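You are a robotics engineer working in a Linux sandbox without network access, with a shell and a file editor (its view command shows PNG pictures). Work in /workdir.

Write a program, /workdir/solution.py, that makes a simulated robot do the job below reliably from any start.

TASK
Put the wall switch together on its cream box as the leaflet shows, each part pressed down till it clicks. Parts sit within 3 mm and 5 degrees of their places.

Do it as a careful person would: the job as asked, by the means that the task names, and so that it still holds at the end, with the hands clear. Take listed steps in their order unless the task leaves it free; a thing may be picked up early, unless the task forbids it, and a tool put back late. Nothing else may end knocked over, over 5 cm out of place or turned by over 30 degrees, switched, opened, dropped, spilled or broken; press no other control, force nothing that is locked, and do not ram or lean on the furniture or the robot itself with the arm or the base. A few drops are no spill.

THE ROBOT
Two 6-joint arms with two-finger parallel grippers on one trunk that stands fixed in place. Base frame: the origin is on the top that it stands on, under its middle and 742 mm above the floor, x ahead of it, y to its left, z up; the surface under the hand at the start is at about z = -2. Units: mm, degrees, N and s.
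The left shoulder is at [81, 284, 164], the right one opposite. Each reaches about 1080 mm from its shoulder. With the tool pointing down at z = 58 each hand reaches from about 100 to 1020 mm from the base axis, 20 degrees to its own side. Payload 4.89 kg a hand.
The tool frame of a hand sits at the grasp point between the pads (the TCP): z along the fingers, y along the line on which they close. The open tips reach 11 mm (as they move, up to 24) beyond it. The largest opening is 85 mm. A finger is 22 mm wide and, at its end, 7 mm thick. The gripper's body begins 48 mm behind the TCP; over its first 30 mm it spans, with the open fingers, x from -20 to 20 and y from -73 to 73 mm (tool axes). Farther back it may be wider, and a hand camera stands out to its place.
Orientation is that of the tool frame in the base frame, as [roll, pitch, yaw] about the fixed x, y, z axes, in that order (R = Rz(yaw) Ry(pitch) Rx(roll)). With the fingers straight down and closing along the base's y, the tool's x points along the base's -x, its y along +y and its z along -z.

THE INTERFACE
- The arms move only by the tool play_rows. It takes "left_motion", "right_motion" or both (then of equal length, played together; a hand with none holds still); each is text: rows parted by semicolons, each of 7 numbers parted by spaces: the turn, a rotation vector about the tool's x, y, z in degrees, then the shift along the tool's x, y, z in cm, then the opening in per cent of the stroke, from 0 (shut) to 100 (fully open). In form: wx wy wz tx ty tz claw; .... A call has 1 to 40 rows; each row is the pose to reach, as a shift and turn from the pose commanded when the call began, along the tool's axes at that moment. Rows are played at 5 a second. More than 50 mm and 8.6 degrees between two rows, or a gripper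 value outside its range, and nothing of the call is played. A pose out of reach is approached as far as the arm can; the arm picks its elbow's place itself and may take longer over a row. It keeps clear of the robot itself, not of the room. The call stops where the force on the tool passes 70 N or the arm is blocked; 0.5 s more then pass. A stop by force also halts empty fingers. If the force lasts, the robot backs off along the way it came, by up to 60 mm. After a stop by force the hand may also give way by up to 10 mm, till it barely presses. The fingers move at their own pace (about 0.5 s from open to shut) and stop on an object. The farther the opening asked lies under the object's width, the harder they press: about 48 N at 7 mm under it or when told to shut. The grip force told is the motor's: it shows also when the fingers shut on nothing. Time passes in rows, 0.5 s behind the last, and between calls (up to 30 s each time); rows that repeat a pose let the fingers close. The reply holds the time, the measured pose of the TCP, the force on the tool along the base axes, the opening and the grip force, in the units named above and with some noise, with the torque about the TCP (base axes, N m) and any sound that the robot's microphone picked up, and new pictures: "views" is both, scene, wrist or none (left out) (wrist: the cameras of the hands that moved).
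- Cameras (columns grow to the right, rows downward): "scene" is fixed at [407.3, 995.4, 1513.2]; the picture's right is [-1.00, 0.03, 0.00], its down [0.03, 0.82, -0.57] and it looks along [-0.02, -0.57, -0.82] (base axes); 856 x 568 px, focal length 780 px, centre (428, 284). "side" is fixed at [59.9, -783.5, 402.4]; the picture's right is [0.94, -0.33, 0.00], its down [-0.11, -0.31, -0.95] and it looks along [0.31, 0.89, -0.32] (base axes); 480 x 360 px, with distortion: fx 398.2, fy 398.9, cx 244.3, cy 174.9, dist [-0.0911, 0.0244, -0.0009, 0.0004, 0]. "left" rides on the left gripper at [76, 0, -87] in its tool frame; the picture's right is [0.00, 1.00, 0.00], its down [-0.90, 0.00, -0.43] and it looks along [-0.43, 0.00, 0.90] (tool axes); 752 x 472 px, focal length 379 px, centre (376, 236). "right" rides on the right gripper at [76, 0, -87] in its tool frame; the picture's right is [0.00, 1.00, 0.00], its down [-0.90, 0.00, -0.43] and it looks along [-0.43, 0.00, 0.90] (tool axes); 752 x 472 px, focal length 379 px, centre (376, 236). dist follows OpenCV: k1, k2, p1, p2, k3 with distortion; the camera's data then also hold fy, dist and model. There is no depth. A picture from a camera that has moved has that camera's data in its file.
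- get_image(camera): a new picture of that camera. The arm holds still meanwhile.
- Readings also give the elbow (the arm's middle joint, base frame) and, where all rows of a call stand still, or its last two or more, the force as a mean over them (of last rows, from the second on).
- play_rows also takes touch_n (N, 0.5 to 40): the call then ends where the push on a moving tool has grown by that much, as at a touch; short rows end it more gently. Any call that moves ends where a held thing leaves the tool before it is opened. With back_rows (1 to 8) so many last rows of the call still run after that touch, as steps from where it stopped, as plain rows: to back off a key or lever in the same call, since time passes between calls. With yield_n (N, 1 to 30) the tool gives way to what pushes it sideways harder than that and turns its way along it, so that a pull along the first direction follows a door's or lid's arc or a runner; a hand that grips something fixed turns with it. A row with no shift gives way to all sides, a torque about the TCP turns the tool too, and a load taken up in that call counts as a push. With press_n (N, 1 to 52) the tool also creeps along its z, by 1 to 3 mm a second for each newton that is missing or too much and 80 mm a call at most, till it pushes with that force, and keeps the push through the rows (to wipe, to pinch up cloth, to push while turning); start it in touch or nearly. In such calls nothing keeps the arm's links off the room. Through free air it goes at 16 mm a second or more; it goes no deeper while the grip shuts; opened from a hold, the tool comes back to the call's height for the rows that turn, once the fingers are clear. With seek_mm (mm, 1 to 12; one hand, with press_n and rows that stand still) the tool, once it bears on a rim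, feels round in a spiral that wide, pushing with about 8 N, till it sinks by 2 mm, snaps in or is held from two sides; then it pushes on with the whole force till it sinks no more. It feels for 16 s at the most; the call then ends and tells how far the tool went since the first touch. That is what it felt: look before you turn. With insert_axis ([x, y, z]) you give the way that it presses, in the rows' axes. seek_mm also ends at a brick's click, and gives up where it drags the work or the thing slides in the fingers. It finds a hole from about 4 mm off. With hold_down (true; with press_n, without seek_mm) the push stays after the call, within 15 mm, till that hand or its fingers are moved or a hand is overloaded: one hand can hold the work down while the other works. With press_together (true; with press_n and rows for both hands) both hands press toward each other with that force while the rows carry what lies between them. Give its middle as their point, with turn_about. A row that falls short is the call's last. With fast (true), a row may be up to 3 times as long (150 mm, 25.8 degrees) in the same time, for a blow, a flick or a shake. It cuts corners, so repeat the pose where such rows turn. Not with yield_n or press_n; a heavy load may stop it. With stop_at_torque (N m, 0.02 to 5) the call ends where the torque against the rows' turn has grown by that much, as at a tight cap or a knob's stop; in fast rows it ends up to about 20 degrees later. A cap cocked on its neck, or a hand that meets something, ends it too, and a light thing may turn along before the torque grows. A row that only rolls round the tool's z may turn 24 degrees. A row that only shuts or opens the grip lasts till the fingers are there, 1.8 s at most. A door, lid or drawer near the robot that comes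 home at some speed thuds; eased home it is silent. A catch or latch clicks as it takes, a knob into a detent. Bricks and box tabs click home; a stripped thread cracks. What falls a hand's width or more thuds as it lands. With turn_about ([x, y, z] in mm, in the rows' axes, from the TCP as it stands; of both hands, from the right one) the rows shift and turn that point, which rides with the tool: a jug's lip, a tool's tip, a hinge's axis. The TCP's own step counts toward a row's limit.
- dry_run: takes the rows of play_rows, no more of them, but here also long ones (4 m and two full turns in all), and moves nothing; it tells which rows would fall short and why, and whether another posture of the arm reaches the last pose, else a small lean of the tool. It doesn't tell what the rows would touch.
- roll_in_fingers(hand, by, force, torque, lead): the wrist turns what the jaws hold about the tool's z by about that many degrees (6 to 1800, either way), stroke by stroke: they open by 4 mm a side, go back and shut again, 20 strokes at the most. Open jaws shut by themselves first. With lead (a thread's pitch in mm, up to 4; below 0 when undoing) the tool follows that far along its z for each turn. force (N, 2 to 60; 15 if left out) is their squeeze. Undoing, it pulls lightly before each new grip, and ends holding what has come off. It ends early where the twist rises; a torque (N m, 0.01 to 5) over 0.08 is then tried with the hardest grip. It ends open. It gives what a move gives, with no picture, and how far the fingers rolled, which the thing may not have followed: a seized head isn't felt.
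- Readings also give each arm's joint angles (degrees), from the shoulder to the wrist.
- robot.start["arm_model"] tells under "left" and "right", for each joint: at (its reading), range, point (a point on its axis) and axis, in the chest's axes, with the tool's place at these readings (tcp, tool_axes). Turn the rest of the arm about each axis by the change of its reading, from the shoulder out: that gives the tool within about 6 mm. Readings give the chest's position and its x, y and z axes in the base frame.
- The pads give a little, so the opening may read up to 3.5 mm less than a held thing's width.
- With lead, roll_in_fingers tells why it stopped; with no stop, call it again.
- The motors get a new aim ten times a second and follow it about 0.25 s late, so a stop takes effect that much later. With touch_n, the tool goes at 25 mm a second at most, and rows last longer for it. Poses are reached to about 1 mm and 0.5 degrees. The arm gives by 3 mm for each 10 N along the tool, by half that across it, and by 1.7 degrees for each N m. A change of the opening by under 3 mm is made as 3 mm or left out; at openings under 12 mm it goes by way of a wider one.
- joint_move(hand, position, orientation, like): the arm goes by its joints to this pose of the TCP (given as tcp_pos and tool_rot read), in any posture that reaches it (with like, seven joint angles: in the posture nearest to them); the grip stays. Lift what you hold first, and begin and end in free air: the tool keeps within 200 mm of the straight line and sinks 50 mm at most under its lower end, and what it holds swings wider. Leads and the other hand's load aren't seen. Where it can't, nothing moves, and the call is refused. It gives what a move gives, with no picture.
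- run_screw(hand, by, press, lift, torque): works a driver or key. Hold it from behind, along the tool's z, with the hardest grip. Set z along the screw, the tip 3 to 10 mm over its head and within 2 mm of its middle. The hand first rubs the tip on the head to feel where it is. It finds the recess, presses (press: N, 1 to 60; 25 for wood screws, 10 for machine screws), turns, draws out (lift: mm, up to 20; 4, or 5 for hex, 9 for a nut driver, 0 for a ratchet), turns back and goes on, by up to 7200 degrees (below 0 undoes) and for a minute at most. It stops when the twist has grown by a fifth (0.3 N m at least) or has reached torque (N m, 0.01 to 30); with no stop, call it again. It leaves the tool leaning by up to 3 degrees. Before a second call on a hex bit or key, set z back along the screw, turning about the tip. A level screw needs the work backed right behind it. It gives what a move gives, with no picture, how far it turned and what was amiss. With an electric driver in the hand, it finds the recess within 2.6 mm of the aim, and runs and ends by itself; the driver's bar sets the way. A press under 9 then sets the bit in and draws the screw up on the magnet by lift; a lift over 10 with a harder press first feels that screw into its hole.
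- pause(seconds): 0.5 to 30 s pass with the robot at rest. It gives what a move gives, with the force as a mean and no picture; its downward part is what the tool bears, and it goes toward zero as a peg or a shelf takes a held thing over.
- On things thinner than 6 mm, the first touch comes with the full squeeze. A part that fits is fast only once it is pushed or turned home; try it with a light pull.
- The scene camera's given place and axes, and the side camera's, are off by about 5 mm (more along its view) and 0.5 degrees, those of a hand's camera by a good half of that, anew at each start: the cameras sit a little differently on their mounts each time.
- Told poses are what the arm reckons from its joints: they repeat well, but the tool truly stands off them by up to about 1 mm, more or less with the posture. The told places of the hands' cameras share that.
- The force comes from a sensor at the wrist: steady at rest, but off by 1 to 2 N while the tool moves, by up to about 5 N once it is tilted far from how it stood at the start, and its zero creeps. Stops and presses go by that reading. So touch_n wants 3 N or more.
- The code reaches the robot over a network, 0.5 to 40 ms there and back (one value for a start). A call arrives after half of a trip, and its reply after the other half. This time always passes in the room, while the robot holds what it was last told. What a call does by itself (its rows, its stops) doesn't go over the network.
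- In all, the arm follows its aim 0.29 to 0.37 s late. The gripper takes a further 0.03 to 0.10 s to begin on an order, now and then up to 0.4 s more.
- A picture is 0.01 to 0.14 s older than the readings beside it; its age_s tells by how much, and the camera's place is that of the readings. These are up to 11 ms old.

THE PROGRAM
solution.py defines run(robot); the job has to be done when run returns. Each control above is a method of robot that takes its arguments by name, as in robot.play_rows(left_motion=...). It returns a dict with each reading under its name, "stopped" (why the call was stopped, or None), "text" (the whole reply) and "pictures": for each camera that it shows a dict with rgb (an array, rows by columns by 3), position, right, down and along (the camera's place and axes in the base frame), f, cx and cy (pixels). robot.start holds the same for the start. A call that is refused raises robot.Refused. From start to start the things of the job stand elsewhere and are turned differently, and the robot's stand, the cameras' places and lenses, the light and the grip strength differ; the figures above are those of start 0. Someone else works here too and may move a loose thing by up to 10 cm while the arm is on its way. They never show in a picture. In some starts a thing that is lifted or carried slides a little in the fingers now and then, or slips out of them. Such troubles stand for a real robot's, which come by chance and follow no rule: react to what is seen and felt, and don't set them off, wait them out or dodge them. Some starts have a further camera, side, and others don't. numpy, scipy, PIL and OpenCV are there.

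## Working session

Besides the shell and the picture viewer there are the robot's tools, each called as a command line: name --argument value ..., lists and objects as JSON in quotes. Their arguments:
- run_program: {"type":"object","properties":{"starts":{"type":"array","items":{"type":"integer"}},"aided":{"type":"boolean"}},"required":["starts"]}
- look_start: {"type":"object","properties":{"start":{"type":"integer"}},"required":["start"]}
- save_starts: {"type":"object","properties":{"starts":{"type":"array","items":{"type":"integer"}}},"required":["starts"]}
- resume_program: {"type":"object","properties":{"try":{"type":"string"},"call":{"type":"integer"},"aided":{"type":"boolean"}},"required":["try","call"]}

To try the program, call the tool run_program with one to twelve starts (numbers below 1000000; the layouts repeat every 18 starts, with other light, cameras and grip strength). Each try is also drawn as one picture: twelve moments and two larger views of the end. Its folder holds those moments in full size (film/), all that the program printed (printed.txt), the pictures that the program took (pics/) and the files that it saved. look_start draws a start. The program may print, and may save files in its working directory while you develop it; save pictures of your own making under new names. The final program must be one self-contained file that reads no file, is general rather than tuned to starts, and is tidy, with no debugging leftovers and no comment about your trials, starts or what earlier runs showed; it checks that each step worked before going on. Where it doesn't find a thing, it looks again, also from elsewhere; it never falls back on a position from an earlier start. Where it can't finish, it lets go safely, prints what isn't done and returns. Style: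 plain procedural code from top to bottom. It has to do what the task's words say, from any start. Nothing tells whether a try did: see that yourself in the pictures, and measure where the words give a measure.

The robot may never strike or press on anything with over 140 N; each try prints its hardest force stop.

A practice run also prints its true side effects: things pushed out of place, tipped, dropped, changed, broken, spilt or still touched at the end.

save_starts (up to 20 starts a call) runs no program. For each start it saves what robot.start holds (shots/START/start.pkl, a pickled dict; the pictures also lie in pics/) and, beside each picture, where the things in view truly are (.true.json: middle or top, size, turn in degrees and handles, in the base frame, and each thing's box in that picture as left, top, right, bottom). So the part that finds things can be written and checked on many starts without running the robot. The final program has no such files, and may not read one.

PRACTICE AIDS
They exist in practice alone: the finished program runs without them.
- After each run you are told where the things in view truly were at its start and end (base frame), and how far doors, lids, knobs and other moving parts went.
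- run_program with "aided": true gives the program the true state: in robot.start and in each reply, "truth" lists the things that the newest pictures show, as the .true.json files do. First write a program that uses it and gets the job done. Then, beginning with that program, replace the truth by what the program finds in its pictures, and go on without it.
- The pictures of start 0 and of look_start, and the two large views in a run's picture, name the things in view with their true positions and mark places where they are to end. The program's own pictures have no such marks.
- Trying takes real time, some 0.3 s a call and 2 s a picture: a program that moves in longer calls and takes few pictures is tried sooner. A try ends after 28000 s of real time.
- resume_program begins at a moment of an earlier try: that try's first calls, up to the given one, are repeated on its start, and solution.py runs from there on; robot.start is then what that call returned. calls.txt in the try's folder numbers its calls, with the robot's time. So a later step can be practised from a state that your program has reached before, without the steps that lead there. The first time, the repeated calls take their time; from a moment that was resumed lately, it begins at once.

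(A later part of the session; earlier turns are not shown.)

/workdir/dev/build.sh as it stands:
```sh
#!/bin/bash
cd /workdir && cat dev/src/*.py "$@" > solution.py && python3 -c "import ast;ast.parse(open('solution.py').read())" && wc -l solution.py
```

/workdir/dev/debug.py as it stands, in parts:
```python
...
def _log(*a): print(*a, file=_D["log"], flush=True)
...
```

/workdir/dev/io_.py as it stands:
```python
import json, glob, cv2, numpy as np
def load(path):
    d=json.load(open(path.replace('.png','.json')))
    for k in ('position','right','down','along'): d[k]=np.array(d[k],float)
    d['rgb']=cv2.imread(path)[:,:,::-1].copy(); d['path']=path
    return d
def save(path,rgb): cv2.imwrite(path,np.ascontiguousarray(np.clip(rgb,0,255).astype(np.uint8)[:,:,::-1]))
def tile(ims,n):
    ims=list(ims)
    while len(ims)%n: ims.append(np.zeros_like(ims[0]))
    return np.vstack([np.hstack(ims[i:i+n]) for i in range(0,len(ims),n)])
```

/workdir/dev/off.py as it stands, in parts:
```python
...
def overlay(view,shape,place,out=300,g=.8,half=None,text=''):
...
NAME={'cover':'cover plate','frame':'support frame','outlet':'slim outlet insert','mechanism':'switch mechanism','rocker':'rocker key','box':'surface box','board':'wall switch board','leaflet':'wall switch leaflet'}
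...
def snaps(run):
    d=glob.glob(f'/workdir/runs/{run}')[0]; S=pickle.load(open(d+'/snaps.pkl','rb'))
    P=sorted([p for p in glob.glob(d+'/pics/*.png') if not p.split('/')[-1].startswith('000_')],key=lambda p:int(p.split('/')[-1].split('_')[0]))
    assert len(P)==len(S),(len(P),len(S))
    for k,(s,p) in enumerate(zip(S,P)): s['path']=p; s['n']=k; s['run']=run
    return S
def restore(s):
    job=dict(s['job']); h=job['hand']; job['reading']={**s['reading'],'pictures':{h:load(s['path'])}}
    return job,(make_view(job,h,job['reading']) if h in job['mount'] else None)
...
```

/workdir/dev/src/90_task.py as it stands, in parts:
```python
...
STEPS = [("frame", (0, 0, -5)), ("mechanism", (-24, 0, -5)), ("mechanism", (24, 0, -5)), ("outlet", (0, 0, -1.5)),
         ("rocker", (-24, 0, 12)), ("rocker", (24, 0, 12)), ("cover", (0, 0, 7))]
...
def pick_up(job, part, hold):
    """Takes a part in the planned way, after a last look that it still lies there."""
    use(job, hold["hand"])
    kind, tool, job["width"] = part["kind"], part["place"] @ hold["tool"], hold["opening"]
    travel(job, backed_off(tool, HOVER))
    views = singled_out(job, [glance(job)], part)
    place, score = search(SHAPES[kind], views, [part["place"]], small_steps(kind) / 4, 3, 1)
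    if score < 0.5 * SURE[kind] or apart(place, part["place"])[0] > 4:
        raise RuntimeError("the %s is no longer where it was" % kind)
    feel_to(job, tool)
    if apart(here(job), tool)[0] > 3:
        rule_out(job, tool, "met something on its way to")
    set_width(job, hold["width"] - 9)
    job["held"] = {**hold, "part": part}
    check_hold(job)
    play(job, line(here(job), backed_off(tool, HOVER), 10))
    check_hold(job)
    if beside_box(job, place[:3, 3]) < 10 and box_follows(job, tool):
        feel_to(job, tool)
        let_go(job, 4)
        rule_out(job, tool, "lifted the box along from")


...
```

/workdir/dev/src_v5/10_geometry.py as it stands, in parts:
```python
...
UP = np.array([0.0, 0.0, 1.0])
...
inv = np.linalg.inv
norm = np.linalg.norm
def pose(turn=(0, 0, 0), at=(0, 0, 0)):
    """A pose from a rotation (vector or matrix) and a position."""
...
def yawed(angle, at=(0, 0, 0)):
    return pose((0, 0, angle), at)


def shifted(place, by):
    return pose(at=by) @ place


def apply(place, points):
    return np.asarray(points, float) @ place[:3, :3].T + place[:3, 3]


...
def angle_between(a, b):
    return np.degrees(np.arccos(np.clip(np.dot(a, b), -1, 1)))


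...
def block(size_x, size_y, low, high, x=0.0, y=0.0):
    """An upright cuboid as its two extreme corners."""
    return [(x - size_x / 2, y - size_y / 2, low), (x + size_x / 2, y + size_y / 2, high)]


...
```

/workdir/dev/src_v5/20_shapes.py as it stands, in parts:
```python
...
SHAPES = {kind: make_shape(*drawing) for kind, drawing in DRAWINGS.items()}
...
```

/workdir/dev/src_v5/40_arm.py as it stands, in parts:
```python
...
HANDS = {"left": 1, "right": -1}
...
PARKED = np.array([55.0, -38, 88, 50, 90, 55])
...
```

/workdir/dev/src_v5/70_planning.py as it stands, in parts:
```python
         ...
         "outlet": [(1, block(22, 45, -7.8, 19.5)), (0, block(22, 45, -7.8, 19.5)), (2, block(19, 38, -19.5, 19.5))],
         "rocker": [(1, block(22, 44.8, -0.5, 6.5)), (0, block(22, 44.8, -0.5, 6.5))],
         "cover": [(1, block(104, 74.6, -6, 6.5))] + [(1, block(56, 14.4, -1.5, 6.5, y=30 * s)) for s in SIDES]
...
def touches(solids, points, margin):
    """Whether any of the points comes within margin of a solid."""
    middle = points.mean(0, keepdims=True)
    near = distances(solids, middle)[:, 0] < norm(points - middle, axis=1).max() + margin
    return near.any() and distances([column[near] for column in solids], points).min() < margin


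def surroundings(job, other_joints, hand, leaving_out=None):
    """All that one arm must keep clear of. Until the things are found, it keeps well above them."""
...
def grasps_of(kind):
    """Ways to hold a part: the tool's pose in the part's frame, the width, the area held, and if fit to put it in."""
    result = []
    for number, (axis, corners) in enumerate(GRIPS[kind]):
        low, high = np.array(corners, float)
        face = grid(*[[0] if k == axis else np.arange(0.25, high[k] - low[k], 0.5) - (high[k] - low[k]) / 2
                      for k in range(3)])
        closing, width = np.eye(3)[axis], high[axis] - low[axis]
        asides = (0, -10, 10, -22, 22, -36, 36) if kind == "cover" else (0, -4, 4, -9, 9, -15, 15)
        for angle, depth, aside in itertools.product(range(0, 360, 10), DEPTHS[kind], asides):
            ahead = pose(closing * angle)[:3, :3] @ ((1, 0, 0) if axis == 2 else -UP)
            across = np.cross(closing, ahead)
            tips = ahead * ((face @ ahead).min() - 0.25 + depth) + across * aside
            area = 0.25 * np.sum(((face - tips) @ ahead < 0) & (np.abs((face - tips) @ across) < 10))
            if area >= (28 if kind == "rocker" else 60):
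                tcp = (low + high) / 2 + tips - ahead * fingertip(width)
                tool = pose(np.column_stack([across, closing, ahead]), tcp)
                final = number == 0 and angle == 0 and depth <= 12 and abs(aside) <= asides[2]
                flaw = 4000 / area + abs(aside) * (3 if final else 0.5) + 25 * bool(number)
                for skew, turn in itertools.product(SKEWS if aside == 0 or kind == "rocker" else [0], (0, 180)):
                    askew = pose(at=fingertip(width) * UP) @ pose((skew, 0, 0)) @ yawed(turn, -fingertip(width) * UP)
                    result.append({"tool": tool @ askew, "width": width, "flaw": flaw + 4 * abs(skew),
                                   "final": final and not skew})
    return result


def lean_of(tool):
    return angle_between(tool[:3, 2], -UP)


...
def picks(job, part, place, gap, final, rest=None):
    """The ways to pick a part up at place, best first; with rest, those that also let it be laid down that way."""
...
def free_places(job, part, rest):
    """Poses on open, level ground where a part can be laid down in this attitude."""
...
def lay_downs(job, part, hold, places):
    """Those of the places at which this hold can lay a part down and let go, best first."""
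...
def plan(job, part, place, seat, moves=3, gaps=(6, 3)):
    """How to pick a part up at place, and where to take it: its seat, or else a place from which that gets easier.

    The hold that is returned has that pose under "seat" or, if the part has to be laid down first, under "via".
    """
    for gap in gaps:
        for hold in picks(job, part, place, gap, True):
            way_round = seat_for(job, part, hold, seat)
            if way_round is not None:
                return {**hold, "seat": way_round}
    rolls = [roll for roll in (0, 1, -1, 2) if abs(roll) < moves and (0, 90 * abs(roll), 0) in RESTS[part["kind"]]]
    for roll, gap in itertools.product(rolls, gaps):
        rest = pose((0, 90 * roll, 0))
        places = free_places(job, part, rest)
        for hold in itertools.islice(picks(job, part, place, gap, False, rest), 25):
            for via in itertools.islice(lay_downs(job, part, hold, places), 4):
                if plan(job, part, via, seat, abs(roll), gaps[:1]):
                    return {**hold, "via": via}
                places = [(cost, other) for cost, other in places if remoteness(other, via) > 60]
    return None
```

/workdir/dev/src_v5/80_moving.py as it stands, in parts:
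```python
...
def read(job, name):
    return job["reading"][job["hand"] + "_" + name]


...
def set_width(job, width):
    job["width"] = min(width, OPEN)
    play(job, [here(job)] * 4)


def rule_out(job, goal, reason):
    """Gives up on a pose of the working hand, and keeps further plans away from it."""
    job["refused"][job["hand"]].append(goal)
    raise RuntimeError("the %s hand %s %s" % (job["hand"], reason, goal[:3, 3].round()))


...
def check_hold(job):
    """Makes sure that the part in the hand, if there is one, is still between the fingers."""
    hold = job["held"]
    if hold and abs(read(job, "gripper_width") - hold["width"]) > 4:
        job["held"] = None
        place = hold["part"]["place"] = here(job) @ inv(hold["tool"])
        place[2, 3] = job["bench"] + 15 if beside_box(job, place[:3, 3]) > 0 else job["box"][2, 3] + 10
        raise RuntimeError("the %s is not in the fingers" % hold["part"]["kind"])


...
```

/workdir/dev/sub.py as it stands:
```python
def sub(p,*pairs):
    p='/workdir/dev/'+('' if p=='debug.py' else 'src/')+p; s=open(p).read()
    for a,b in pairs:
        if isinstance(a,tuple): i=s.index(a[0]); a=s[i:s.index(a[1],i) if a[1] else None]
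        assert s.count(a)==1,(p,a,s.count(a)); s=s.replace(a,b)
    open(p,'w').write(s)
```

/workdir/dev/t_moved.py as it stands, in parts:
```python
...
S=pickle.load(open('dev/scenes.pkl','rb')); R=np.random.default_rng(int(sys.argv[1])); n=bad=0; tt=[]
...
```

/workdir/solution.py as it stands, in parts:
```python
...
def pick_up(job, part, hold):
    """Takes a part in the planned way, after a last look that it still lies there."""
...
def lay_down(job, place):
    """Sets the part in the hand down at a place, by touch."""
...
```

View /workdir/dev/m1.png

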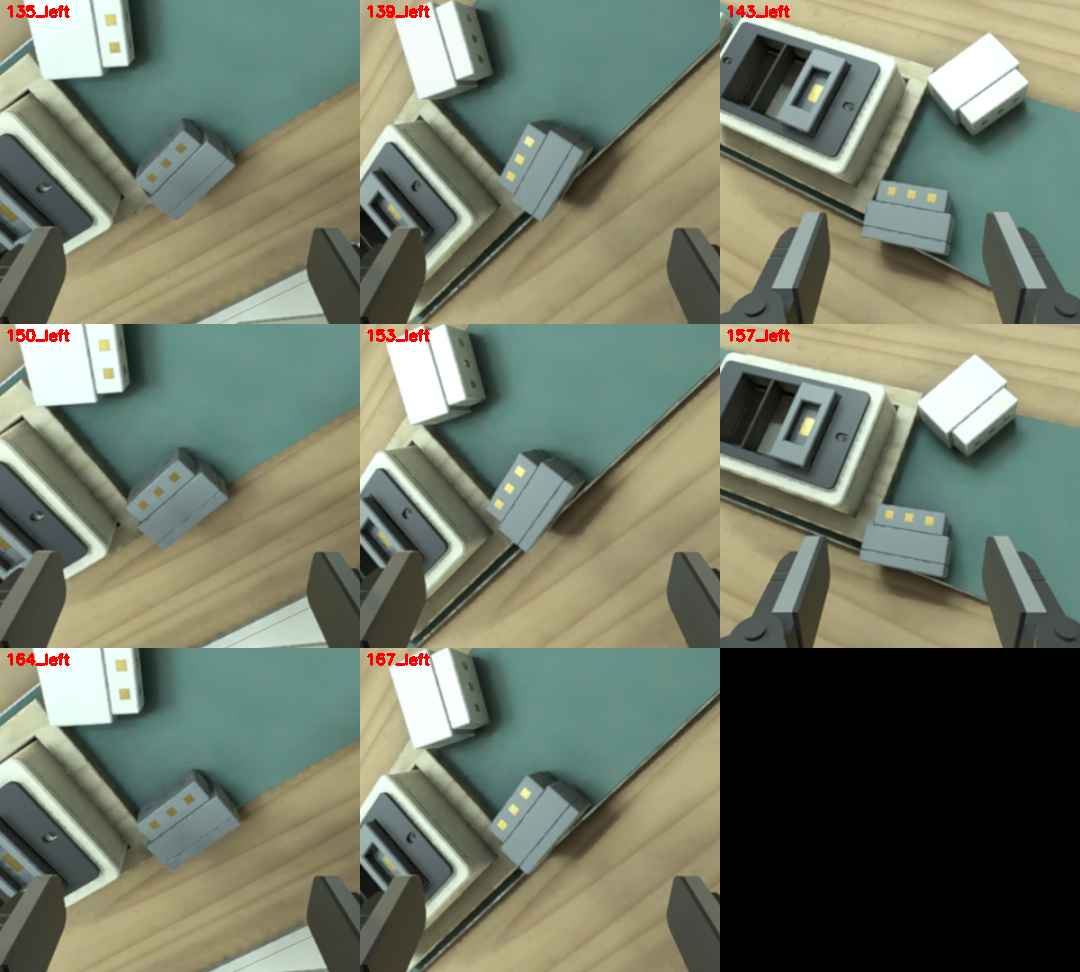

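```bash
cd /workdir; cat > dev/skews.py <<'EOF'
exec(open('/workdir/dev/off.py').read())
import re
np.set_printoptions(precision=0)
n=0; F=[]
for d in sorted(glob.glob('/workdir/runs/01[789]_*')+glob.glob('/workdir/runs/02[0357]_*')+glob.glob('/workdir/runs/03[2-9]_*')):
    run=d.split('/')[-1]
    if run<sys.argv[1]: continue
    try: S=snaps(run)
    except Exception: continue
    for l in open(d+'/log.txt'):
        m=re.match(r'\s+PIC (\d+)',l)
        if m: k=int(m.group(1))
        m=re.match(r"\s+([\d.]+) pick_up/set_width [lr] (\[.*\]) (\[.*\]) (\[.*\]) ([\d.-]+) ([\d.-]+) (.*)",l)
        if m:
            job=S[k]['job']; kind=STEPS[len(job['done'])][0]; T=pose(Rotation.from_euler('xyz',eval(m.group(3)),degrees=True).as_matrix(),eval(m.group(2)))
            p=min((p for p in job['loose'] if p['kind']==kind),key=lambda p:norm(p['place'][:3,3]-T[:3,3]))['place']
            sk=np.degrees(np.arccos(min(1,abs((inv(p)@T)[:3,1]).max()))); n+=1; f=np.array(eval(m.group(4)))
            if sk>5 or norm(f)>20: print(run[1:3],run[9:],k,kind[:3],'skew %.0f lean %.0f'%(sk,lean_of(T)),'F %.0f'%norm(f),'w',m.group(5),m.group(6))
            else: F.append(norm(f))
print(n,np.percentile(F,[50,90,99]))
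EOF
python dev/skews.py 017; cat dev/t_plan.py; cat dev/t_moved.py
```

```text
17 26 13 mec skew 9 lean 31 F 1 w 46.2 48.1
17 31 23 mec skew 9 lean 31 F 2 w 45.9 36.9
17 34 48 roc skew 9 lean 26 F 1 w 22.0 47.9
18 29 46 mec skew 9 lean 32 F 1 w 46.3 50.0
18 40 29 mec skew 17 lean 44 F 2 w 47.6 53.2
19 46 16 mec skew 9 lean 40 F 3 w 46.4 35.8
19 49 21 mec skew 17 lean 40 F 3 w 47.5 52.4
19 52 47 roc skew 9 lean 12 F 0 w 21.9 55.6
20 37 53 mec skew 9 lean 6 F 3 w 22.0 44.4
20 39 56 mec skew 9 lean 50 F 1 w 46.4 47.5
20 39 59 mec skew 9 lean 50 F 1 w 46.4 48.3
20 39 75 out skew 9 lean 34 F 1 w 45.6 56.4
20 40 42 mec skew 17 lean 42 F 2 w 47.6 52.3
20 40 81 roc skew 9 lean 32 F 1 w 45.2 46.8
20 40 125 roc skew 9 lean 30 F 1 w 45.2 54.5
23 49 19 mec skew 17 lean 41 F 3 w 36.5 0.1
23 49 49 mec skew 17 lean 8 F 0 w 22.4 52.8
23 63 33 mec skew 17 lean 34 F 2 w 48.8 45.1
23 63 54 out skew 9 lean 39 F 2 w 46.4 37.4
23 63 73 out skew 9 lean 31 F 2 w 46.8 38.1
25 49 29 mec skew 17 lean 40 F 3 w 47.9 53.1
25 64 32 mec skew 9 lean 40 F 2 w 46.5 39.7
25 66 36 mec skew 17 lean 42 F 5 w 48.0 51.0
608 [1. 3. 5.]
exec(open('/workdir/dev/off.py').read())
S=pickle.load(open('dev/scenes.pkl','rb'))
ST=[("frame",(0,0,-5)),("mechanism",(24,0,-5)),("mechanism",(-24,0,-5)),("outlet",(0,0,-1.5)),("rocker",(24,0,12)),("rocker",(-24,0,12)),("cover",(0,0,7))]
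for s in map(int,sys.argv[1:]):
    sc=S[s]
    job=dict(reading={h+'_joint angles':np.insert(PARKED,2,0) for h in HANDS},hand='right',refused={h:[] for h in HANDS},box=sc['box'],board=sc['board'],leaflet=sc['leaflet'],bench=sc['board'][2,3]-8,done=[],loose=[dict(kind=k,place=p) for k,p in sc['parts']])
    msg=f'{s}:'
    for kind,at in ST:
        seat=pose(at=at); t0=time.process_time()
        for part in [p for p in job['loose'] if p['kind']==kind]:
            for it in range(4):
                h=plan(job,part,part['place'],seat)
                if h is None: msg+=f' {kind[:3]} NONE!!'; break
                T=part['place']@h['tool']
                msg+=f" {kind[:3]} {h['hand'][0]} w{h['width']:.0f}+{h['opening']-h['width']:.0f} l{lean_of(T):.0f} f{h['flaw']:.0f}"
                job['hand']=h['hand']
                if 'via' not in h: break
                msg+=f">l{lean_of(h['via']@h['tool']):.0f} d{apart(h['via'],part['place'])[0]:.0f}"; part['place']=h['via']
            if h is not None: break
        job['loose']=[p for p in job['loose'] if p is not part]; job['done'].append((kind,seat))
        msg+=f' ({time.process_time()-t0:.1f}s) |'
    print(msg,flush=True)
exec(open('/workdir/dev/off.py').read())
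np.set_printoptions(precision=0)
S=pickle.load(open('dev/scenes.pkl','rb')); R=np.random.default_rng(int(sys.argv[1])); n=bad=0; tt=[]
for s in range(18):
    sc=S[s]
    job=dict(reading={h+'_joint angles':np.insert(PARKED,2,0) for h in HANDS},hand='right',refused={h:[] for h in HANDS},box=sc['box'],board=sc['board'],leaflet=sc['leaflet'],bench=sc['board'][2,3]-8,done=[],loose=[dict(kind=k,place=p,setbacks=0) for k,p in sc['parts']])
    for kind,at in STEPS:
        seat=pose(at=at); part=next(p for p in job['loose'] if p['kind']==kind); p0=part['place']
        for rep in range(2):
            for k in range(50):
                a=R.uniform(0,7); up=np.argmax(abs(p0[2,:3])); ax=p0[:3,up]*np.sign(p0[2,up]); v=np.cross(ax,UP)
                p=nudged(p0,np.array([[*(v/(norm(v)+1e-9)*angle_between(ax,UP)),*(R.uniform(40,100)*np.array([np.cos(a),np.sin(a)])),0]]))[0]
                p=nudged(p,np.array([[0,0,R.uniform(-25,25),0,0,0]]))[0]
                C=apply(p,SHAPES[kind]['corners']); on=(abs(apply(inv(job['board']),C)[:,:2])<(345,55)).all(1)
                p[2,3]+=job['bench']+8*on.any()-C[:,2].min()+.01
                so=surroundings(job,PARKED,'left',part)
                if not touches(so,apply(shifted(p,3*UP),SHAPES[kind]['skin']),2.5): break
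            else: continue
            part['place']=p; t=time.process_time(); h=plan(job,part,p,seat); n+=1; tt.append(time.process_time()-t)
            if h is None: bad+=1; print(s,kind,p[:3,3],'yaw',round(yaw_of(p)),'up',up,'leaflet',apply(inv(job['leaflet']@pose((-60,0,0))),p[:3,3]),'box',apply(inv(job['box']),p[:3,3]),'%.0fs'%tt[-1],flush=True)
        part['place']=p0; job['loose']=[p for p in job['loose'] if p is not part]; job['done'].append((kind,seat))
print(n,bad,np.percentile(tt,(50,90,99)))
```

```bash
cd /workdir && export OMP_NUM_THREADS=1; (python dev/t_moved.py 1 > /tmp/o1 2>&1 &) ; sleep 8; cat > /tmp/e.py <<'EOF'
exec(open('/workdir/dev/sub.py').read())
sub('70_planning.py',('''"flaw": flaw + 4 * abs(skew),''','''"flaw": flaw + 48 * abs(skew) / depth,'''))
sub('80_moving.py',('''    if hold and abs(read(job, "gripper_width") - hold["width"]) > 4:''','''    if hold and read(job, "gripper_width") < hold["width"] - 4:'''))
sub('90_task.py',('''    job["held"] = {**hold, "part": part}
    check_hold(job)
''','''    if not -4 < read(job, "gripper_width") - hold["width"] < 5:
        set_width(job, hold["opening"])
        rule_out(job, tool, "missed the %s at" % kind)
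    job["held"] = {**hold, "part": part}
'''))
EOF
python /tmp/e.py; python dev/t_moved.py 1 > /tmp/o2 2>&1; sleep 5; cat /tmp/o1 /tmp/o2; python dev/t_plan.py $(seq 0 8) > /tmp/o1 & python dev/t_plan.py $(seq 9 17) > /tmp/o2; wait; grep -c NONE /tmp/o1 /tmp/o2; grep -o -E "[a-z]{3} NONE" /tmp/o1 /tmp/o2
```

```text
248 0 [0. 1. 6.]
248 0 [0. 1. 6.]
/tmp/o1:0
/tmp/o2:0
```

```bash
cd /workdir && export OMP_NUM_THREADS=1; cat > dev/t_noway.py <<'EOF'
exec(open('/workdir/dev/off.py').read())
import re
np.set_printoptions(precision=0)
ims=[]
for d in sorted(glob.glob('/workdir/runs/02[0357]_*')+glob.glob('/workdir/runs/03[2-9]_*')):
    run=d.split('/')[-1]
    try: S=snaps(run)
    except Exception: continue
    seen=[]
    for l in open(d+'/log.txt'):
        m=re.match(r'\s+PIC (\d+)',l)
        if m: k=int(m.group(1))
        m=re.match(r'PLAN (\w+) \[(.*?)\] .* None',l)
        if m and k+1<len(S):
            at=np.array(m.group(2).split(),float)
            if any(norm(at-a)<12 for a in seen): continue
            seen.append(at); job,_=restore(S[k+1]); job['refused']={h:[] for h in HANDS}
            P=[p for p in job['loose'] if norm(p['place'][:3,3]-at)<1]
            if not P: continue
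            part=P[0]; kind=part['kind']; seat=pose(at=STEPS[len(job['done'])][1]); h=plan(job,part,part['place'],seat)
            o=min([o for s in S[k-1:k+3] for o in s['reading']['truth'] if o['name']==NAME[kind]],key=lambda o:norm(at-o['centre']))
            n=[len(list(itertools.islice(picks(job,part,part['place'],g,False),30))) for g in (6,3)]
            print(run,k,kind,apply(inv(job['box']),at),'tilt %.0f'%angle_between(part['place'][:3,2],UP),'err %.0f'%norm(at-o['centre']),o['tilt'],'plan' if h else 'NONE','picks',n,flush=True)
            if not h: ims.append(overlay(restore(S[k])[1],SHAPES[kind],part['place'],300,half=110,text='%s %d'%(run,k)))
save('dev/m1.png',tile(ims,min(4,len(ims))))
EOF
python dev/t_noway.py
```

```text
020_start29 18 mechanism [-24.  -1. -29.] tilt 0 err 31 15 NONE picks [0, 0]
020_start29 34 mechanism [ 24.  -0. -29.] tilt 0 err 54 0 NONE picks [0, 0]
020_start29 47 outlet [ -0.  -0. -29.] tilt 0 err 126 89 NONE picks [0, 0]
020_start29 72 rocker [ 83.  12. -25.] tilt 145 err 1 147 plan picks [30, 30]
020_start36 21 mechanism [-24.   0. -29.] tilt 0 err 72 90 NONE picks [0, 0]
020_start36 37 mechanism [ 24.  -1. -30.] tilt 0 err 44 88 NONE picks [0, 0]
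020_start36 61 outlet [  0.  -1. -30.] tilt 0 err 29 0 NONE picks [0, 0]
020_start37 19 mechanism [-25.   0. -30.] tilt 0 err 51 129 NONE picks [0, 0]
020_start37 48 mechanism [ 24.  -0. -31.] tilt 0 err 26 0 NONE picks [0, 0]
020_start37 64 outlet [ -1.  -0. -31.] tilt 0 err 168 90 NONE picks [0, 0]
020_start38 21 mechanism [-23.  -1. -29.] tilt 0 err 54 180 NONE picks [0, 0]
020_start38 40 mechanism [ 23.  -1. -29.] tilt 0 err 53 0 NONE picks [0, 0]
020_start38 63 outlet [  1.   1. -29.] tilt 0 err 117 90 NONE picks [0, 0]
020_start39 16 mechanism [-24.   1. -29.] tilt 0 err 47 90 NONE picks [0, 0]
020_start39 32 mechanism [ 24.   0. -30.] tilt 0 err 53 0 NONE picks [0, 0]Traceback (most recent call last):
  File "/workdir/dev/t_noway.py", line 21, in <module>
    o=min([o for s in S[k-1:k+3] for o in s['reading']['truth'] if o['name']==NAME[kind]],key=lambda o:norm(at-o['centre']))
ValueError: min() iterable argument is empty
```

View /workdir/dev/m1.png

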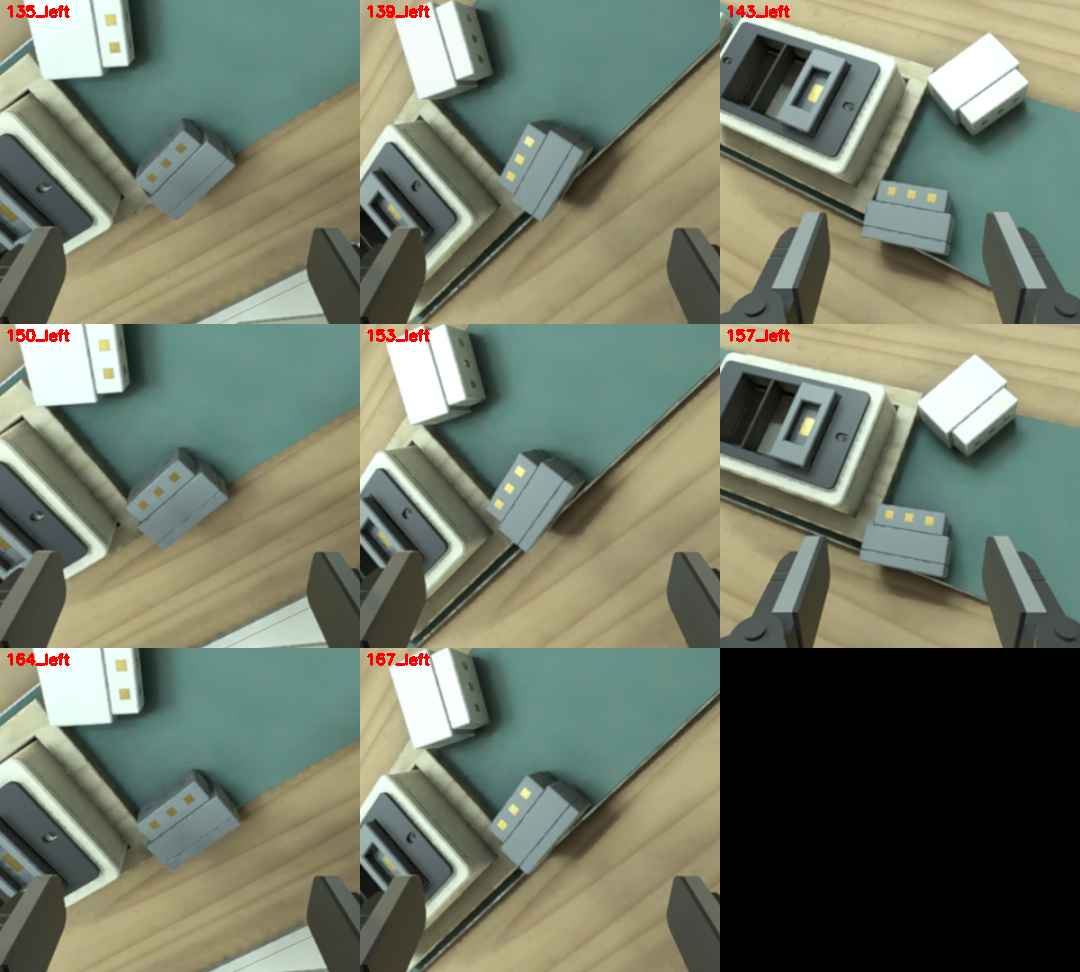

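```bash
cd /workdir && export OMP_NUM_THREADS=1; python - <<'EOF'
s=open('/workdir/dev/t_noway.py').read()
s=s.replace("; h=plan(job,part,part['place'],seat)\n","\n").replace("key=lambda o:norm(at-o['centre']))\n","key=lambda o:norm(at-o['centre']),default=None)\n            if o is None or norm(at-o['centre'])>9: continue\n            h=plan(job,part,part['place'],seat)\n")
open('/workdir/dev/t_noway.py','w').write(s)
EOF
python dev/t_noway.py
```

```text
020_start29 72 rocker [ 83.  12. -25.] tilt 145 err 1 147 plan picks [30, 30]
020_start40 88 rocker [255. -62. -31.] tilt 159 err 4 157 NONE picks [30, 30]
023_start49 116 rocker [ -5. 127. -38.] tilt 168 err 5 17 NONE picks [30, 30]
025_start66 88 rocker [ 66.  21. -28.] tilt 165 err 1 164 NONE picks [0, 0]
025_start66 178 rocker [-26.   1.  10.] tilt 4 err 8 5 NONE picks [0, 0]
```

View /workdir/dev/m1.png

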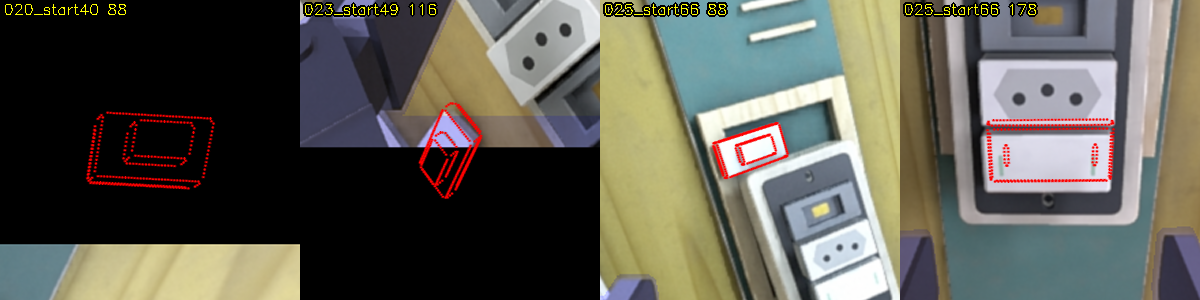

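```bash
cd /workdir && export OMP_NUM_THREADS=1; cat > /tmp/n.py <<'EOF'
exec(open('/workdir/dev/off.py').read())
np.set_printoptions(precision=0)
for run,k in (('020_start40',89),('023_start49',117)):
    job,_=restore(snaps(run)[k]); job['refused']={h:[] for h in HANDS}
    part=min([p for p in job['loose'] if p['kind']=='rocker'],key=lambda p:p['place'][2,2]); place=part['place']; seat=pose(at=STEPS[len(job['done'])][1])
    print(run,place[:3,3],job['bench'])
    for roll in (0,1,-1,2):
        rest=pose((0,90*roll,0)); places=free_places(job,part,rest)
        for gap in (6,3):
            H=list(itertools.islice(picks(job,part,place,gap,False,rest),25))
            V=[list(itertools.islice(lay_downs(job,part,h,places),2)) for h in H]
            print(roll,gap,len(places),len(H),[len(v) for v in V],[(h['hand'][0],round(h['width']),round(lean_of(place@h['tool'])),round(lean_of(rest@h['tool'])),round(h['flaw'])) for h in H[:2]],[bool(plan(job,part,v[0],seat,abs(roll),(6,))) for v in V if v][:6])
EOF
python /tmp/n.py
```

```text
020_start40 [ 135. -251.    9.] -4.549666910291622
0 6 252 0 [] [] []
0 3 252 0 [] [] []
1 6 252 0 [] [] []
1 3 252 0 [] [] []
-1 6 252 0 [] [] []
-1 3 252 0 [] [] []
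2 6 252 25 [0, 0, 0, 0, 0, 0, 0, 0, 0, 0, 0, 0, 0, 0, 0, 0, 0, 0, 0, 0, 0, 0, 0, 0, 0] [('r', 22, 29, 50, 119), ('r', 22, 21, 41, 149)] []
2 3 252 25 [0, 0, 0, 0, 0, 0, 0, 0, 0, 0, 0, 2, 0, 0, 0, 0, 2, 0, 0, 0, 0, 0, 0, 0, 2] [('l', 22, 1, 20, 79), ('l', 22, 1, 20, 79)] [False, False, False]
023_start49 [361. -16.   1.] -5.715486658420684
0 6 252 0 [] [] []
0 3 252 0 [] [] []
1 6 252 0 [] [] []
1 3 252 0 [] [] []
-1 6 252 0 [] [] []
-1 3 252 0 [] [] []
2 6 252 25 [0, 0, 0, 0, 0, 0, 2, 0, 2, 0, 2, 0, 0, 0, 0, 0, 2, 2, 0, 2, 0, 0, 0, 0, 0] [('r', 22, 10, 20, 78), ('r', 22, 5, 10, 89)] [False, False, False, False, False, False]
2 3 252 25 [0, 0, 0, 2, 0, 0, 0, 0, 2, 0, 0, 2, 0, 0, 0, 0, 2, 0, 0, 2, 2, 0, 2, 2, 0] [('r', 22, 5, 10, 64), ('r', 22, 5, 10, 67)] [False, False, False, False, False, False]
```

```bash
cd /workdir && export OMP_NUM_THREADS=1; cat > dev/t_rest.py <<'EOF'
exec(open('/workdir/dev/off.py').read())
np.set_printoptions(precision=0)
# t_rest.py kind rx,ry,rz ... : can a part dropped in that attitude on flat ground be brought to its seat?
S=pickle.load(open('dev/scenes.pkl','rb'))
for arg in sys.argv[1:]:
  kind,turn=arg.split(':'); R=np.random.default_rng(1); out=[]; t=time.process_time()
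  for s in range(0,18):
    sc=S[s]; n=[k for k,_ in STEPS].index(kind)
    job=dict(reading={h+'_joint angles':np.insert(PARKED,2,0) for h in HANDS},hand='right',refused={h:[] for h in HANDS},box=sc['box'],board=sc['board'],leaflet=sc['leaflet'],bench=sc['board'][2,3]-8,done=[(k,pose(at=a)) for k,a in STEPS[:n]],loose=[dict(kind=k,place=p,setbacks=0) for k,p in sc['parts'] if k in dict(STEPS[n:])])
    seat=pose(at=STEPS[n][1]); part=next(p for p in job['loose'] if p['kind']==kind); so=surroundings(job,PARKED,'left',part)
    for k in range(500):
        p=yawed(R.uniform(0,360),(R.uniform(130,340),R.uniform(-300,300),0))@pose(eval(turn))
        C=apply(p,SHAPES[kind]['corners']); on=(abs(apply(inv(job['board']),C)[:,:2])<(345,55)).all(1)
        p[2,3]+=job['bench']+8*on.any()-C[:,2].min()+.01
        if not touches(so,apply(shifted(p,3*UP),SHAPES[kind]['skin']),2.5): break
    msg=''; p0=p
    for it in range(5):
        part['place']=p; h=plan(job,part,p,seat)
        if h is None: msg+='NONE%s'%p[:2,3]; break
        msg+='%.0f'%lean_of(p@h['tool'])
        if 'via' not in h: break
        p=h['via']; msg+='>%.0f,'%lean_of(p@h['tool'])
    out.append(msg)
  print(arg,sum('NONE' in m for m in out),'fail;',' '.join(out),'%.0fs'%(time.process_time()-t),flush=True)
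EOF
python dev/t_rest.py rocker:0,180,0 rocker:0,90,0 rocker:90,0,0 > /tmp/o1 & python dev/t_rest.py mechanism:0,180,0 mechanism:90,0,0 outlet:0,180,0 outlet:90,0,0 frame:0,180,0 > /tmp/o2; wait; cat /tmp/o1 /tmp/o2 | sed -E 's/ +/ /g'
```

```text
Still running in the background as job /tmp/bash_jobs.1000/44ee2c6110d3 (pid 23259).
```

```bash
cat /tmp/o1 /tmp/o2 | sed -E 's/ +/ /g'; kill -- -$(cat /tmp/bash_jobs.1000/44ee2c6110d3/pid)
```

```text
rocker:0,180,0 5 fail; 50>40,40>50,0 NONE[158. -58.] 50>40,30>60,0 50>40,50>40,0 NONE[164. 282.] 50>40,40>50,0 30>60,50>40,0 40>50,60>30,0 30>60,50>40,0 NONE[302. 110.] 40>50,30>60,0 NONE[314. -17.] 40>50,30>60,0 50>40,40>50,0 40>50,40>50,0 NONE[162. -11.] 40>50,30>60,0 50>40,40>50,0 1176s
mechanism:0,180,0 0 fail; 30>60,30>60,0 30>60,40>50,0 40>50,40>50,0 30>60,40>50,0 30>60,51>41,0 40>50,51>41,0 40>50,50>40,0 40>50,30>60,0 30>60,41>51,0 40>50,40>50,0 51>41,30>60,0 30>60,30>60,0 40>50,30>60,0 50>40,50>40,0 40>50,31>60,0 30>60,52>43,0 50>40,41>51,0 30>60,30>60,0 57s
mechanism:90,0,0 0 fail; 40>50,0 40>50,0 40>50,0 40>50,0 40>50,0 40>50,0 40>50,0 30>60,0 50>40,0 30>60,40>50,0 50>40,0 50>40,0 40>50,0 40>50,0 40>50,0 40>50,0 30>60,0 40>50,0 15s
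outlet:0,180,0 0 fail; 30>60,40>50,0 30>60,40>50,0 50>40,40>50,0 31>60,30>60,0 40>50,43>52,0 40>50,40>50,0 40>50,40>50,0 40>50,30>60,0 30>60,40>50,0 40>50,40>50,0 51>41,30>60,0 30>60,40>50,0 40>50,30>60,0 50>40,40>50,0 40>50,40>50,0 30>60,0>0,30>60,0 40>50,30>60,0 50>40,40>50,0 51s
outlet:90,0,0 0 fail; 40>50,0 40>50,0 40>50,0 40>50,0 40>50,0 40>50,0 40>50,0 30>60,0 40>50,0 30>60,40>50,0 50>40,0 40>50,0 40>50,0 40>50,0 50>40,40>50,0 40>50,0 40>50,0 40>50,0 18s
frame:0,180,0 18 fail; NONE[232. 288.] NONE[164. 282.] NONE[259. 250.] NONE[143. 195.] NONE[184. 158.] NONE[255. 251.] NONE[156. 140.] NONE[338. 155.] NONE[169. 105.] NONE[225. 274.] NONE[ 327. -286.] NONE[295. 249.] NONE[144. 279.] NONE[157. 184.] NONE[141. 197.] NONE[301. 288.] NONE[204. 284.] NONE[174. 295.] 1s
```

```bash
cd /workdir && export OMP_NUM_THREADS=1; cat > /tmp/e.py <<'EOF'
exec(open('/workdir/dev/sub.py').read())
sub('70_planning.py',('''         "rocker": [(1, block(22, 44.8, -0.5, 6.5)), (0, block(22, 44.8, -0.5, 6.5))],''',
'''         "rocker": [(1, block(22, 44.8, -0.5, 6.5)), (0, block(22, 44.8, -0.5, 6.5)), (0, block(12, 23, -6.5, -0.5))],'''),
('''abs(roll), gaps[:1]):''','''abs(roll), gaps[-1:] if roll == 2 else gaps[:1]):'''))
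EOF
python /tmp/e.py; timeout 560 python dev/t_rest.py rocker:0,180,0 > /tmp/o1 & timeout 560 python dev/t_rest.py rocker:0,90,0 rocker:0,35,0 rocker:25,0,0 > /tmp/o2; wait; cat /tmp/o1 /tmp/o2 | sed -E 's/ +/ /g'
```

```text
rocker:0,180,0 0 fail; 50>40,40>50,0 0>0,50>40,50>40,0 50>40,30>60,0 50>40,50>40,0 0>0,50>40,50>40,0 50>40,40>50,0 30>60,50>40,0 40>50,60>30,0 30>60,50>40,0 0>0,50>40,50>40,0 40>50,30>60,0 0>0,40>50,40>50,0 40>50,30>60,0 50>40,40>50,0 40>50,40>50,0 0>0,50>40,30>60,0 40>50,30>60,0 50>40,40>50,0 166s
rocker:0,90,0 0 fail; 0>0,50>40,0 0>0,40>50,0 50>40,0 31>60,0 0>0,31>60,0 0>0,40>50,0 50>40,0 50>40,0 40>50,0 30>60,0 50>40,0 50>40,0 0>0,60>30,0 0>0,50>40,0 40>50,0 50>40,0 31>60,0 30>60,0 77s
rocker:0,35,0 0 fail; 35 5>30,0 35 15>20,0 5>30,0 35 35 35 25>10,0 35 35 5>30,0 35 35 35 15>20,0 35 35 14s
rocker:25,0,0 0 fail; 5>30,0 25 15>10,0 15>10,0 15>10,0 15>10,0 15>10,0 15>10,0 15>10,0 15>10,0 15>10,0 15>10,0 15>10,0 15>10,0 15>10,0 15>10,0 15>10,0 15>10,0 31s
```

```bash
cd /workdir && cat > dev/inject3.py <<'EOF'

# ======== dev-only: turns the second rocker face down first
_adv = advance; _R = {}
def advance(job, part, seat):
    if part["kind"] == "rocker" and len(job["done"]) == 5 and not _R.get("ok"):
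        z = part["place"][2, 2]
        if z < -0.5: _R["ok"] = True; print("FLIPPED"); _log("FLIPPED")
        else:
            for roll, gap in itertools.product((1, -1) if z > .5 else (2,), (6, 3)):
                rest = pose((0, 90 * roll, 0)); places = [(c, shifted(p, 4 * UP)) for c, p in free_places(job, part, rest)]
                for hold in itertools.islice(picks(job, part, part["place"], gap, False, rest), 60):
                    for via in lay_downs(job, part, hold, places):
                        _log("FLIP", roll); pick_up(job, part, hold); lay_down(job, via); return
    return _adv(job, part, seat)
EOF
dev/build.sh dev/debug.py dev/inject3.py
```

```text
1649 solution.py
```

run_program --starts '[67,81,82,83]' --aided true

```text
start 67: the program ran to its end; ended at 766 s after 428 calls; force stops 0; side effects: none; picture: runs/032_start67/film.png
truly, at the start (base frame, mm): support frame middle [350.0, 267.0, 12.0], turned -32.0 degrees; switch mechanism middle [317.0, 91.0, 14.0], turned -12.0 degrees; switch mechanism middle [223.0, 193.0, 15.0], turned -130.0 degrees; slim outlet insert middle [226.0, 109.0, 15.0], turned -145.0 degrees; rocker key middle [248.0, -146.0, 11.0], turned -171.0 degrees; rocker key middle [181.0, -156.0, 11.0], turned -102.0 degrees; cover plate middle [226.0, -334.0, 11.0], turned 167.0 degrees; wall switch leaflet middle [471.0, -90.0, 129.0], turned -96.0 degrees
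truly, at the end (base frame, mm): support frame middle [236.0, 5.0, 35.0], turned -102.0 degrees; switch mechanism middle [231.0, -19.0, 34.0], turned -102.0 degrees; switch mechanism middle [241.0, 28.0, 34.0], turned -102.0 degrees; slim outlet insert middle [236.0, 5.0, 38.0], turned -102.0 degrees; rocker key middle [241.0, 28.0, 52.0], turned 78.0 degrees; rocker key middle [231.0, -19.0, 52.0], turned -102.0 degrees; cover plate middle [236.0, 5.0, 47.0], turned -102.0 degrees; surface box middle [236.0, 5.0, 22.0], turned -102.0 degrees; wall switch board middle [235.0, 6.0, 5.0], turned -102.0 degrees; wall switch leaflet middle [471.0, -90.0, 129.0], turned -96.0 degrees
The frame clicked into place.
The mechanism clicked into place.
The mechanism clicked into place.
The outlet clicked into place.
The rocker clicked into place.
FLIPPED
The rocker clicked into place.
The cover clicked into place.
VERDICT 7/7 in place, latched 7 []
clock 766 real 951 cpu 221 calls 345 pics 68

start 81: the program ran to its end; ended at 892 s after 472 calls; force stops 0; side effects: none; picture: runs/032_start81/film.png
truly, at the start (base frame, mm): support frame middle [217.0, 290.0, 8.0], turned -99.0 degrees; switch mechanism middle [145.0, 241.0, 13.0], turned -19.0 degrees; switch mechanism middle [220.0, 113.0, 13.0], turned -127.0 degrees; slim outlet insert middle [246.0, 36.0, 13.0], turned -180.0 degrees; rocker key middle [235.0, -277.0, 8.0], turned 62.0 degrees; rocker key middle [298.0, -200.0, 8.0], turned 87.0 degrees; cover plate middle [271.0, -395.0, 11.0], turned 31.0 degrees; wall switch leaflet middle [470.0, -28.0, 126.0], turned -90.0 degrees
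truly, at the end (base frame, mm): support frame middle [229.0, -66.0, 33.0], turned 97.0 degrees; switch mechanism middle [232.0, -90.0, 32.0], turned 97.0 degrees; switch mechanism middle [226.0, -42.0, 32.0], turned -83.0 degrees; slim outlet insert middle [229.0, -66.0, 35.0], turned -83.0 degrees; rocker key middle [226.0, -42.0, 49.0], turned 97.0 degrees; rocker key middle [232.0, -90.0, 49.0], turned 97.0 degrees; cover plate middle [229.0, -66.0, 44.0], turned 97.0 degrees; surface box middle [229.0, -66.0, 20.0], turned -83.0 degrees; wall switch board middle [228.0, -66.0, 3.0], turned -83.0 degrees; wall switch leaflet middle [470.0, -28.0, 126.0], turned -90.0 degrees
The frame clicked into place.
The mechanism clicked into place.
The mechanism clicked into place.
Trying again: the right hand missed the outlet at [246.  37.  29.]
The outlet clicked into place.
The rocker clicked into place.
FLIPPED
The rocker clicked into place.
The cover clicked into place.
VERDICT 7/7 in place, latched 7 []
clock 892 real 1055 cpu 247 calls 376 pics 76

start 82: the program ran to its end; ended at 1109 s after 555 calls; force stops 0; side effects: none; picture: runs/032_start82/film.png
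truly, at the start (base frame, mm): support frame middle [253.0, 219.0, 16.0], turned 79.0 degrees; switch mechanism middle [335.0, 252.0, 16.0], turned -14.0 degrees; switch mechanism middle [293.0, 122.0, 19.0], turned 27.0 degrees; slim outlet insert middle [208.0, 149.0, 19.0], turned 83.0 degrees; rocker key middle [166.0, -94.0, 14.0], turned -104.0 degrees; rocker key middle [234.0, -169.0, 10.0], turned -129.0 degrees; cover plate middle [140.0, -271.0, 17.0], turned -6.0 degrees; wall switch leaflet middle [454.0, 31.0, 132.0], turned -103.0 degrees
truly, at the end (base frame, mm): support frame middle [212.0, 13.0, 39.0], turned 76.0 degrees; switch mechanism middle [218.0, 36.0, 38.0], turned 76.0 degrees; switch mechanism middle [206.0, -10.0, 38.0], turned 76.0 degrees; slim outlet insert middle [212.0, 13.0, 41.0], turned -104.0 degrees; rocker key middle [391.0, -213.0, 10.0], turned 160.0 degrees; rocker key middle [218.0, 36.0, 55.0], turned 76.0 degrees; cover plate middle [141.0, -271.0, 17.0], turned -6.0 degrees; surface box middle [212.0, 13.0, 26.0], turned -104.0 degrees; wall switch board middle [211.0, 13.0, 9.0], turned -104.0 degrees; wall switch leaflet middle [454.0, 31.0, 132.0], turned -103.0 degrees
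The frame clicked into place.
The mechanism clicked into place.
The mechanism clicked into place.
The outlet clicked into place.
The rocker clicked into place.
FLIPPED
Trying again: there is no way to take hold of the rocker
Trying again: there is no way to take hold of the rocker
Trying again: there is no way to take hold of the rocker
Trying again: there is no way to take hold of the rocker
Trying again: there is no way to take hold of the rocker
Trying again: there is no way to take hold of the rocker
Trying again: there is no way to take hold of the rocker
Trying again: there is no way to take hold of the rocker
Trying again: there is no way to take hold of the rocker
Trying again: there is no way to take hold of the rocker
Trying again: there is no way to take hold of the rocker
Giving up: too many setbacks with the rocker. Not put in: rocker, cover.
VERDICT 5/7 in place, latched 5 []
clock 1110 real 1357 cpu 434 calls 424 pics 106

start 83: the program ran to its end; ended at 862 s after 478 calls; force stops 0; side effects: none; picture: runs/032_start83/film.png
truly, at the start (base frame, mm): support frame middle [268.0, 291.0, 8.0], turned 139.0 degrees; switch mechanism middle [273.0, 93.0, 11.0], turned -25.0 degrees; switch mechanism middle [203.0, 137.0, 16.0], turned -96.0 degrees; slim outlet insert middle [288.0, 149.0, 9.0], turned -4.0 degrees; rocker key middle [247.0, -145.0, 7.0], turned -20.0 degrees; rocker key middle [167.0, -147.0, 7.0], turned -170.0 degrees; cover plate middle [247.0, -353.0, 7.0], turned -18.0 degrees; wall switch leaflet middle [452.0, -42.0, 125.0], turned -90.0 degrees
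truly, at the end (base frame, mm): support frame middle [212.0, -12.0, 31.0], turned 86.0 degrees; switch mechanism middle [210.0, -36.0, 30.0], turned 86.0 degrees; switch mechanism middle [214.0, 12.0, 30.0], turned -94.0 degrees; slim outlet insert middle [212.0, -12.0, 34.0], turned -94.0 degrees; rocker key middle [214.0, 12.0, 48.0], turned 86.0 degrees; rocker key middle [211.0, -36.0, 48.0], turned -94.0 degrees; cover plate middle [212.0, -12.0, 43.0], turned 86.0 degrees; surface box middle [212.0, -12.0, 18.0], turned -94.0 degrees; wall switch board middle [211.0, -11.0, 1.0], turned -94.0 degrees; wall switch leaflet middle [452.0, -42.0, 125.0], turned -90.0 degrees
The frame clicked into place.
The mechanism clicked into place.
The mechanism clicked into place.
The outlet clicked into place.
The rocker clicked into place.
Trying again: the right hand missed the rocker at [ 148. -144.   26.]
Trying again: the left hand met something on its way to [ 105. -186.   18.]
FLIPPED
The rocker clicked into place.
The cover clicked into place.
VERDICT 7/7 in place, latched 7 []
clock 862 real 1023 cpu 237 calls 377 pics 76
```

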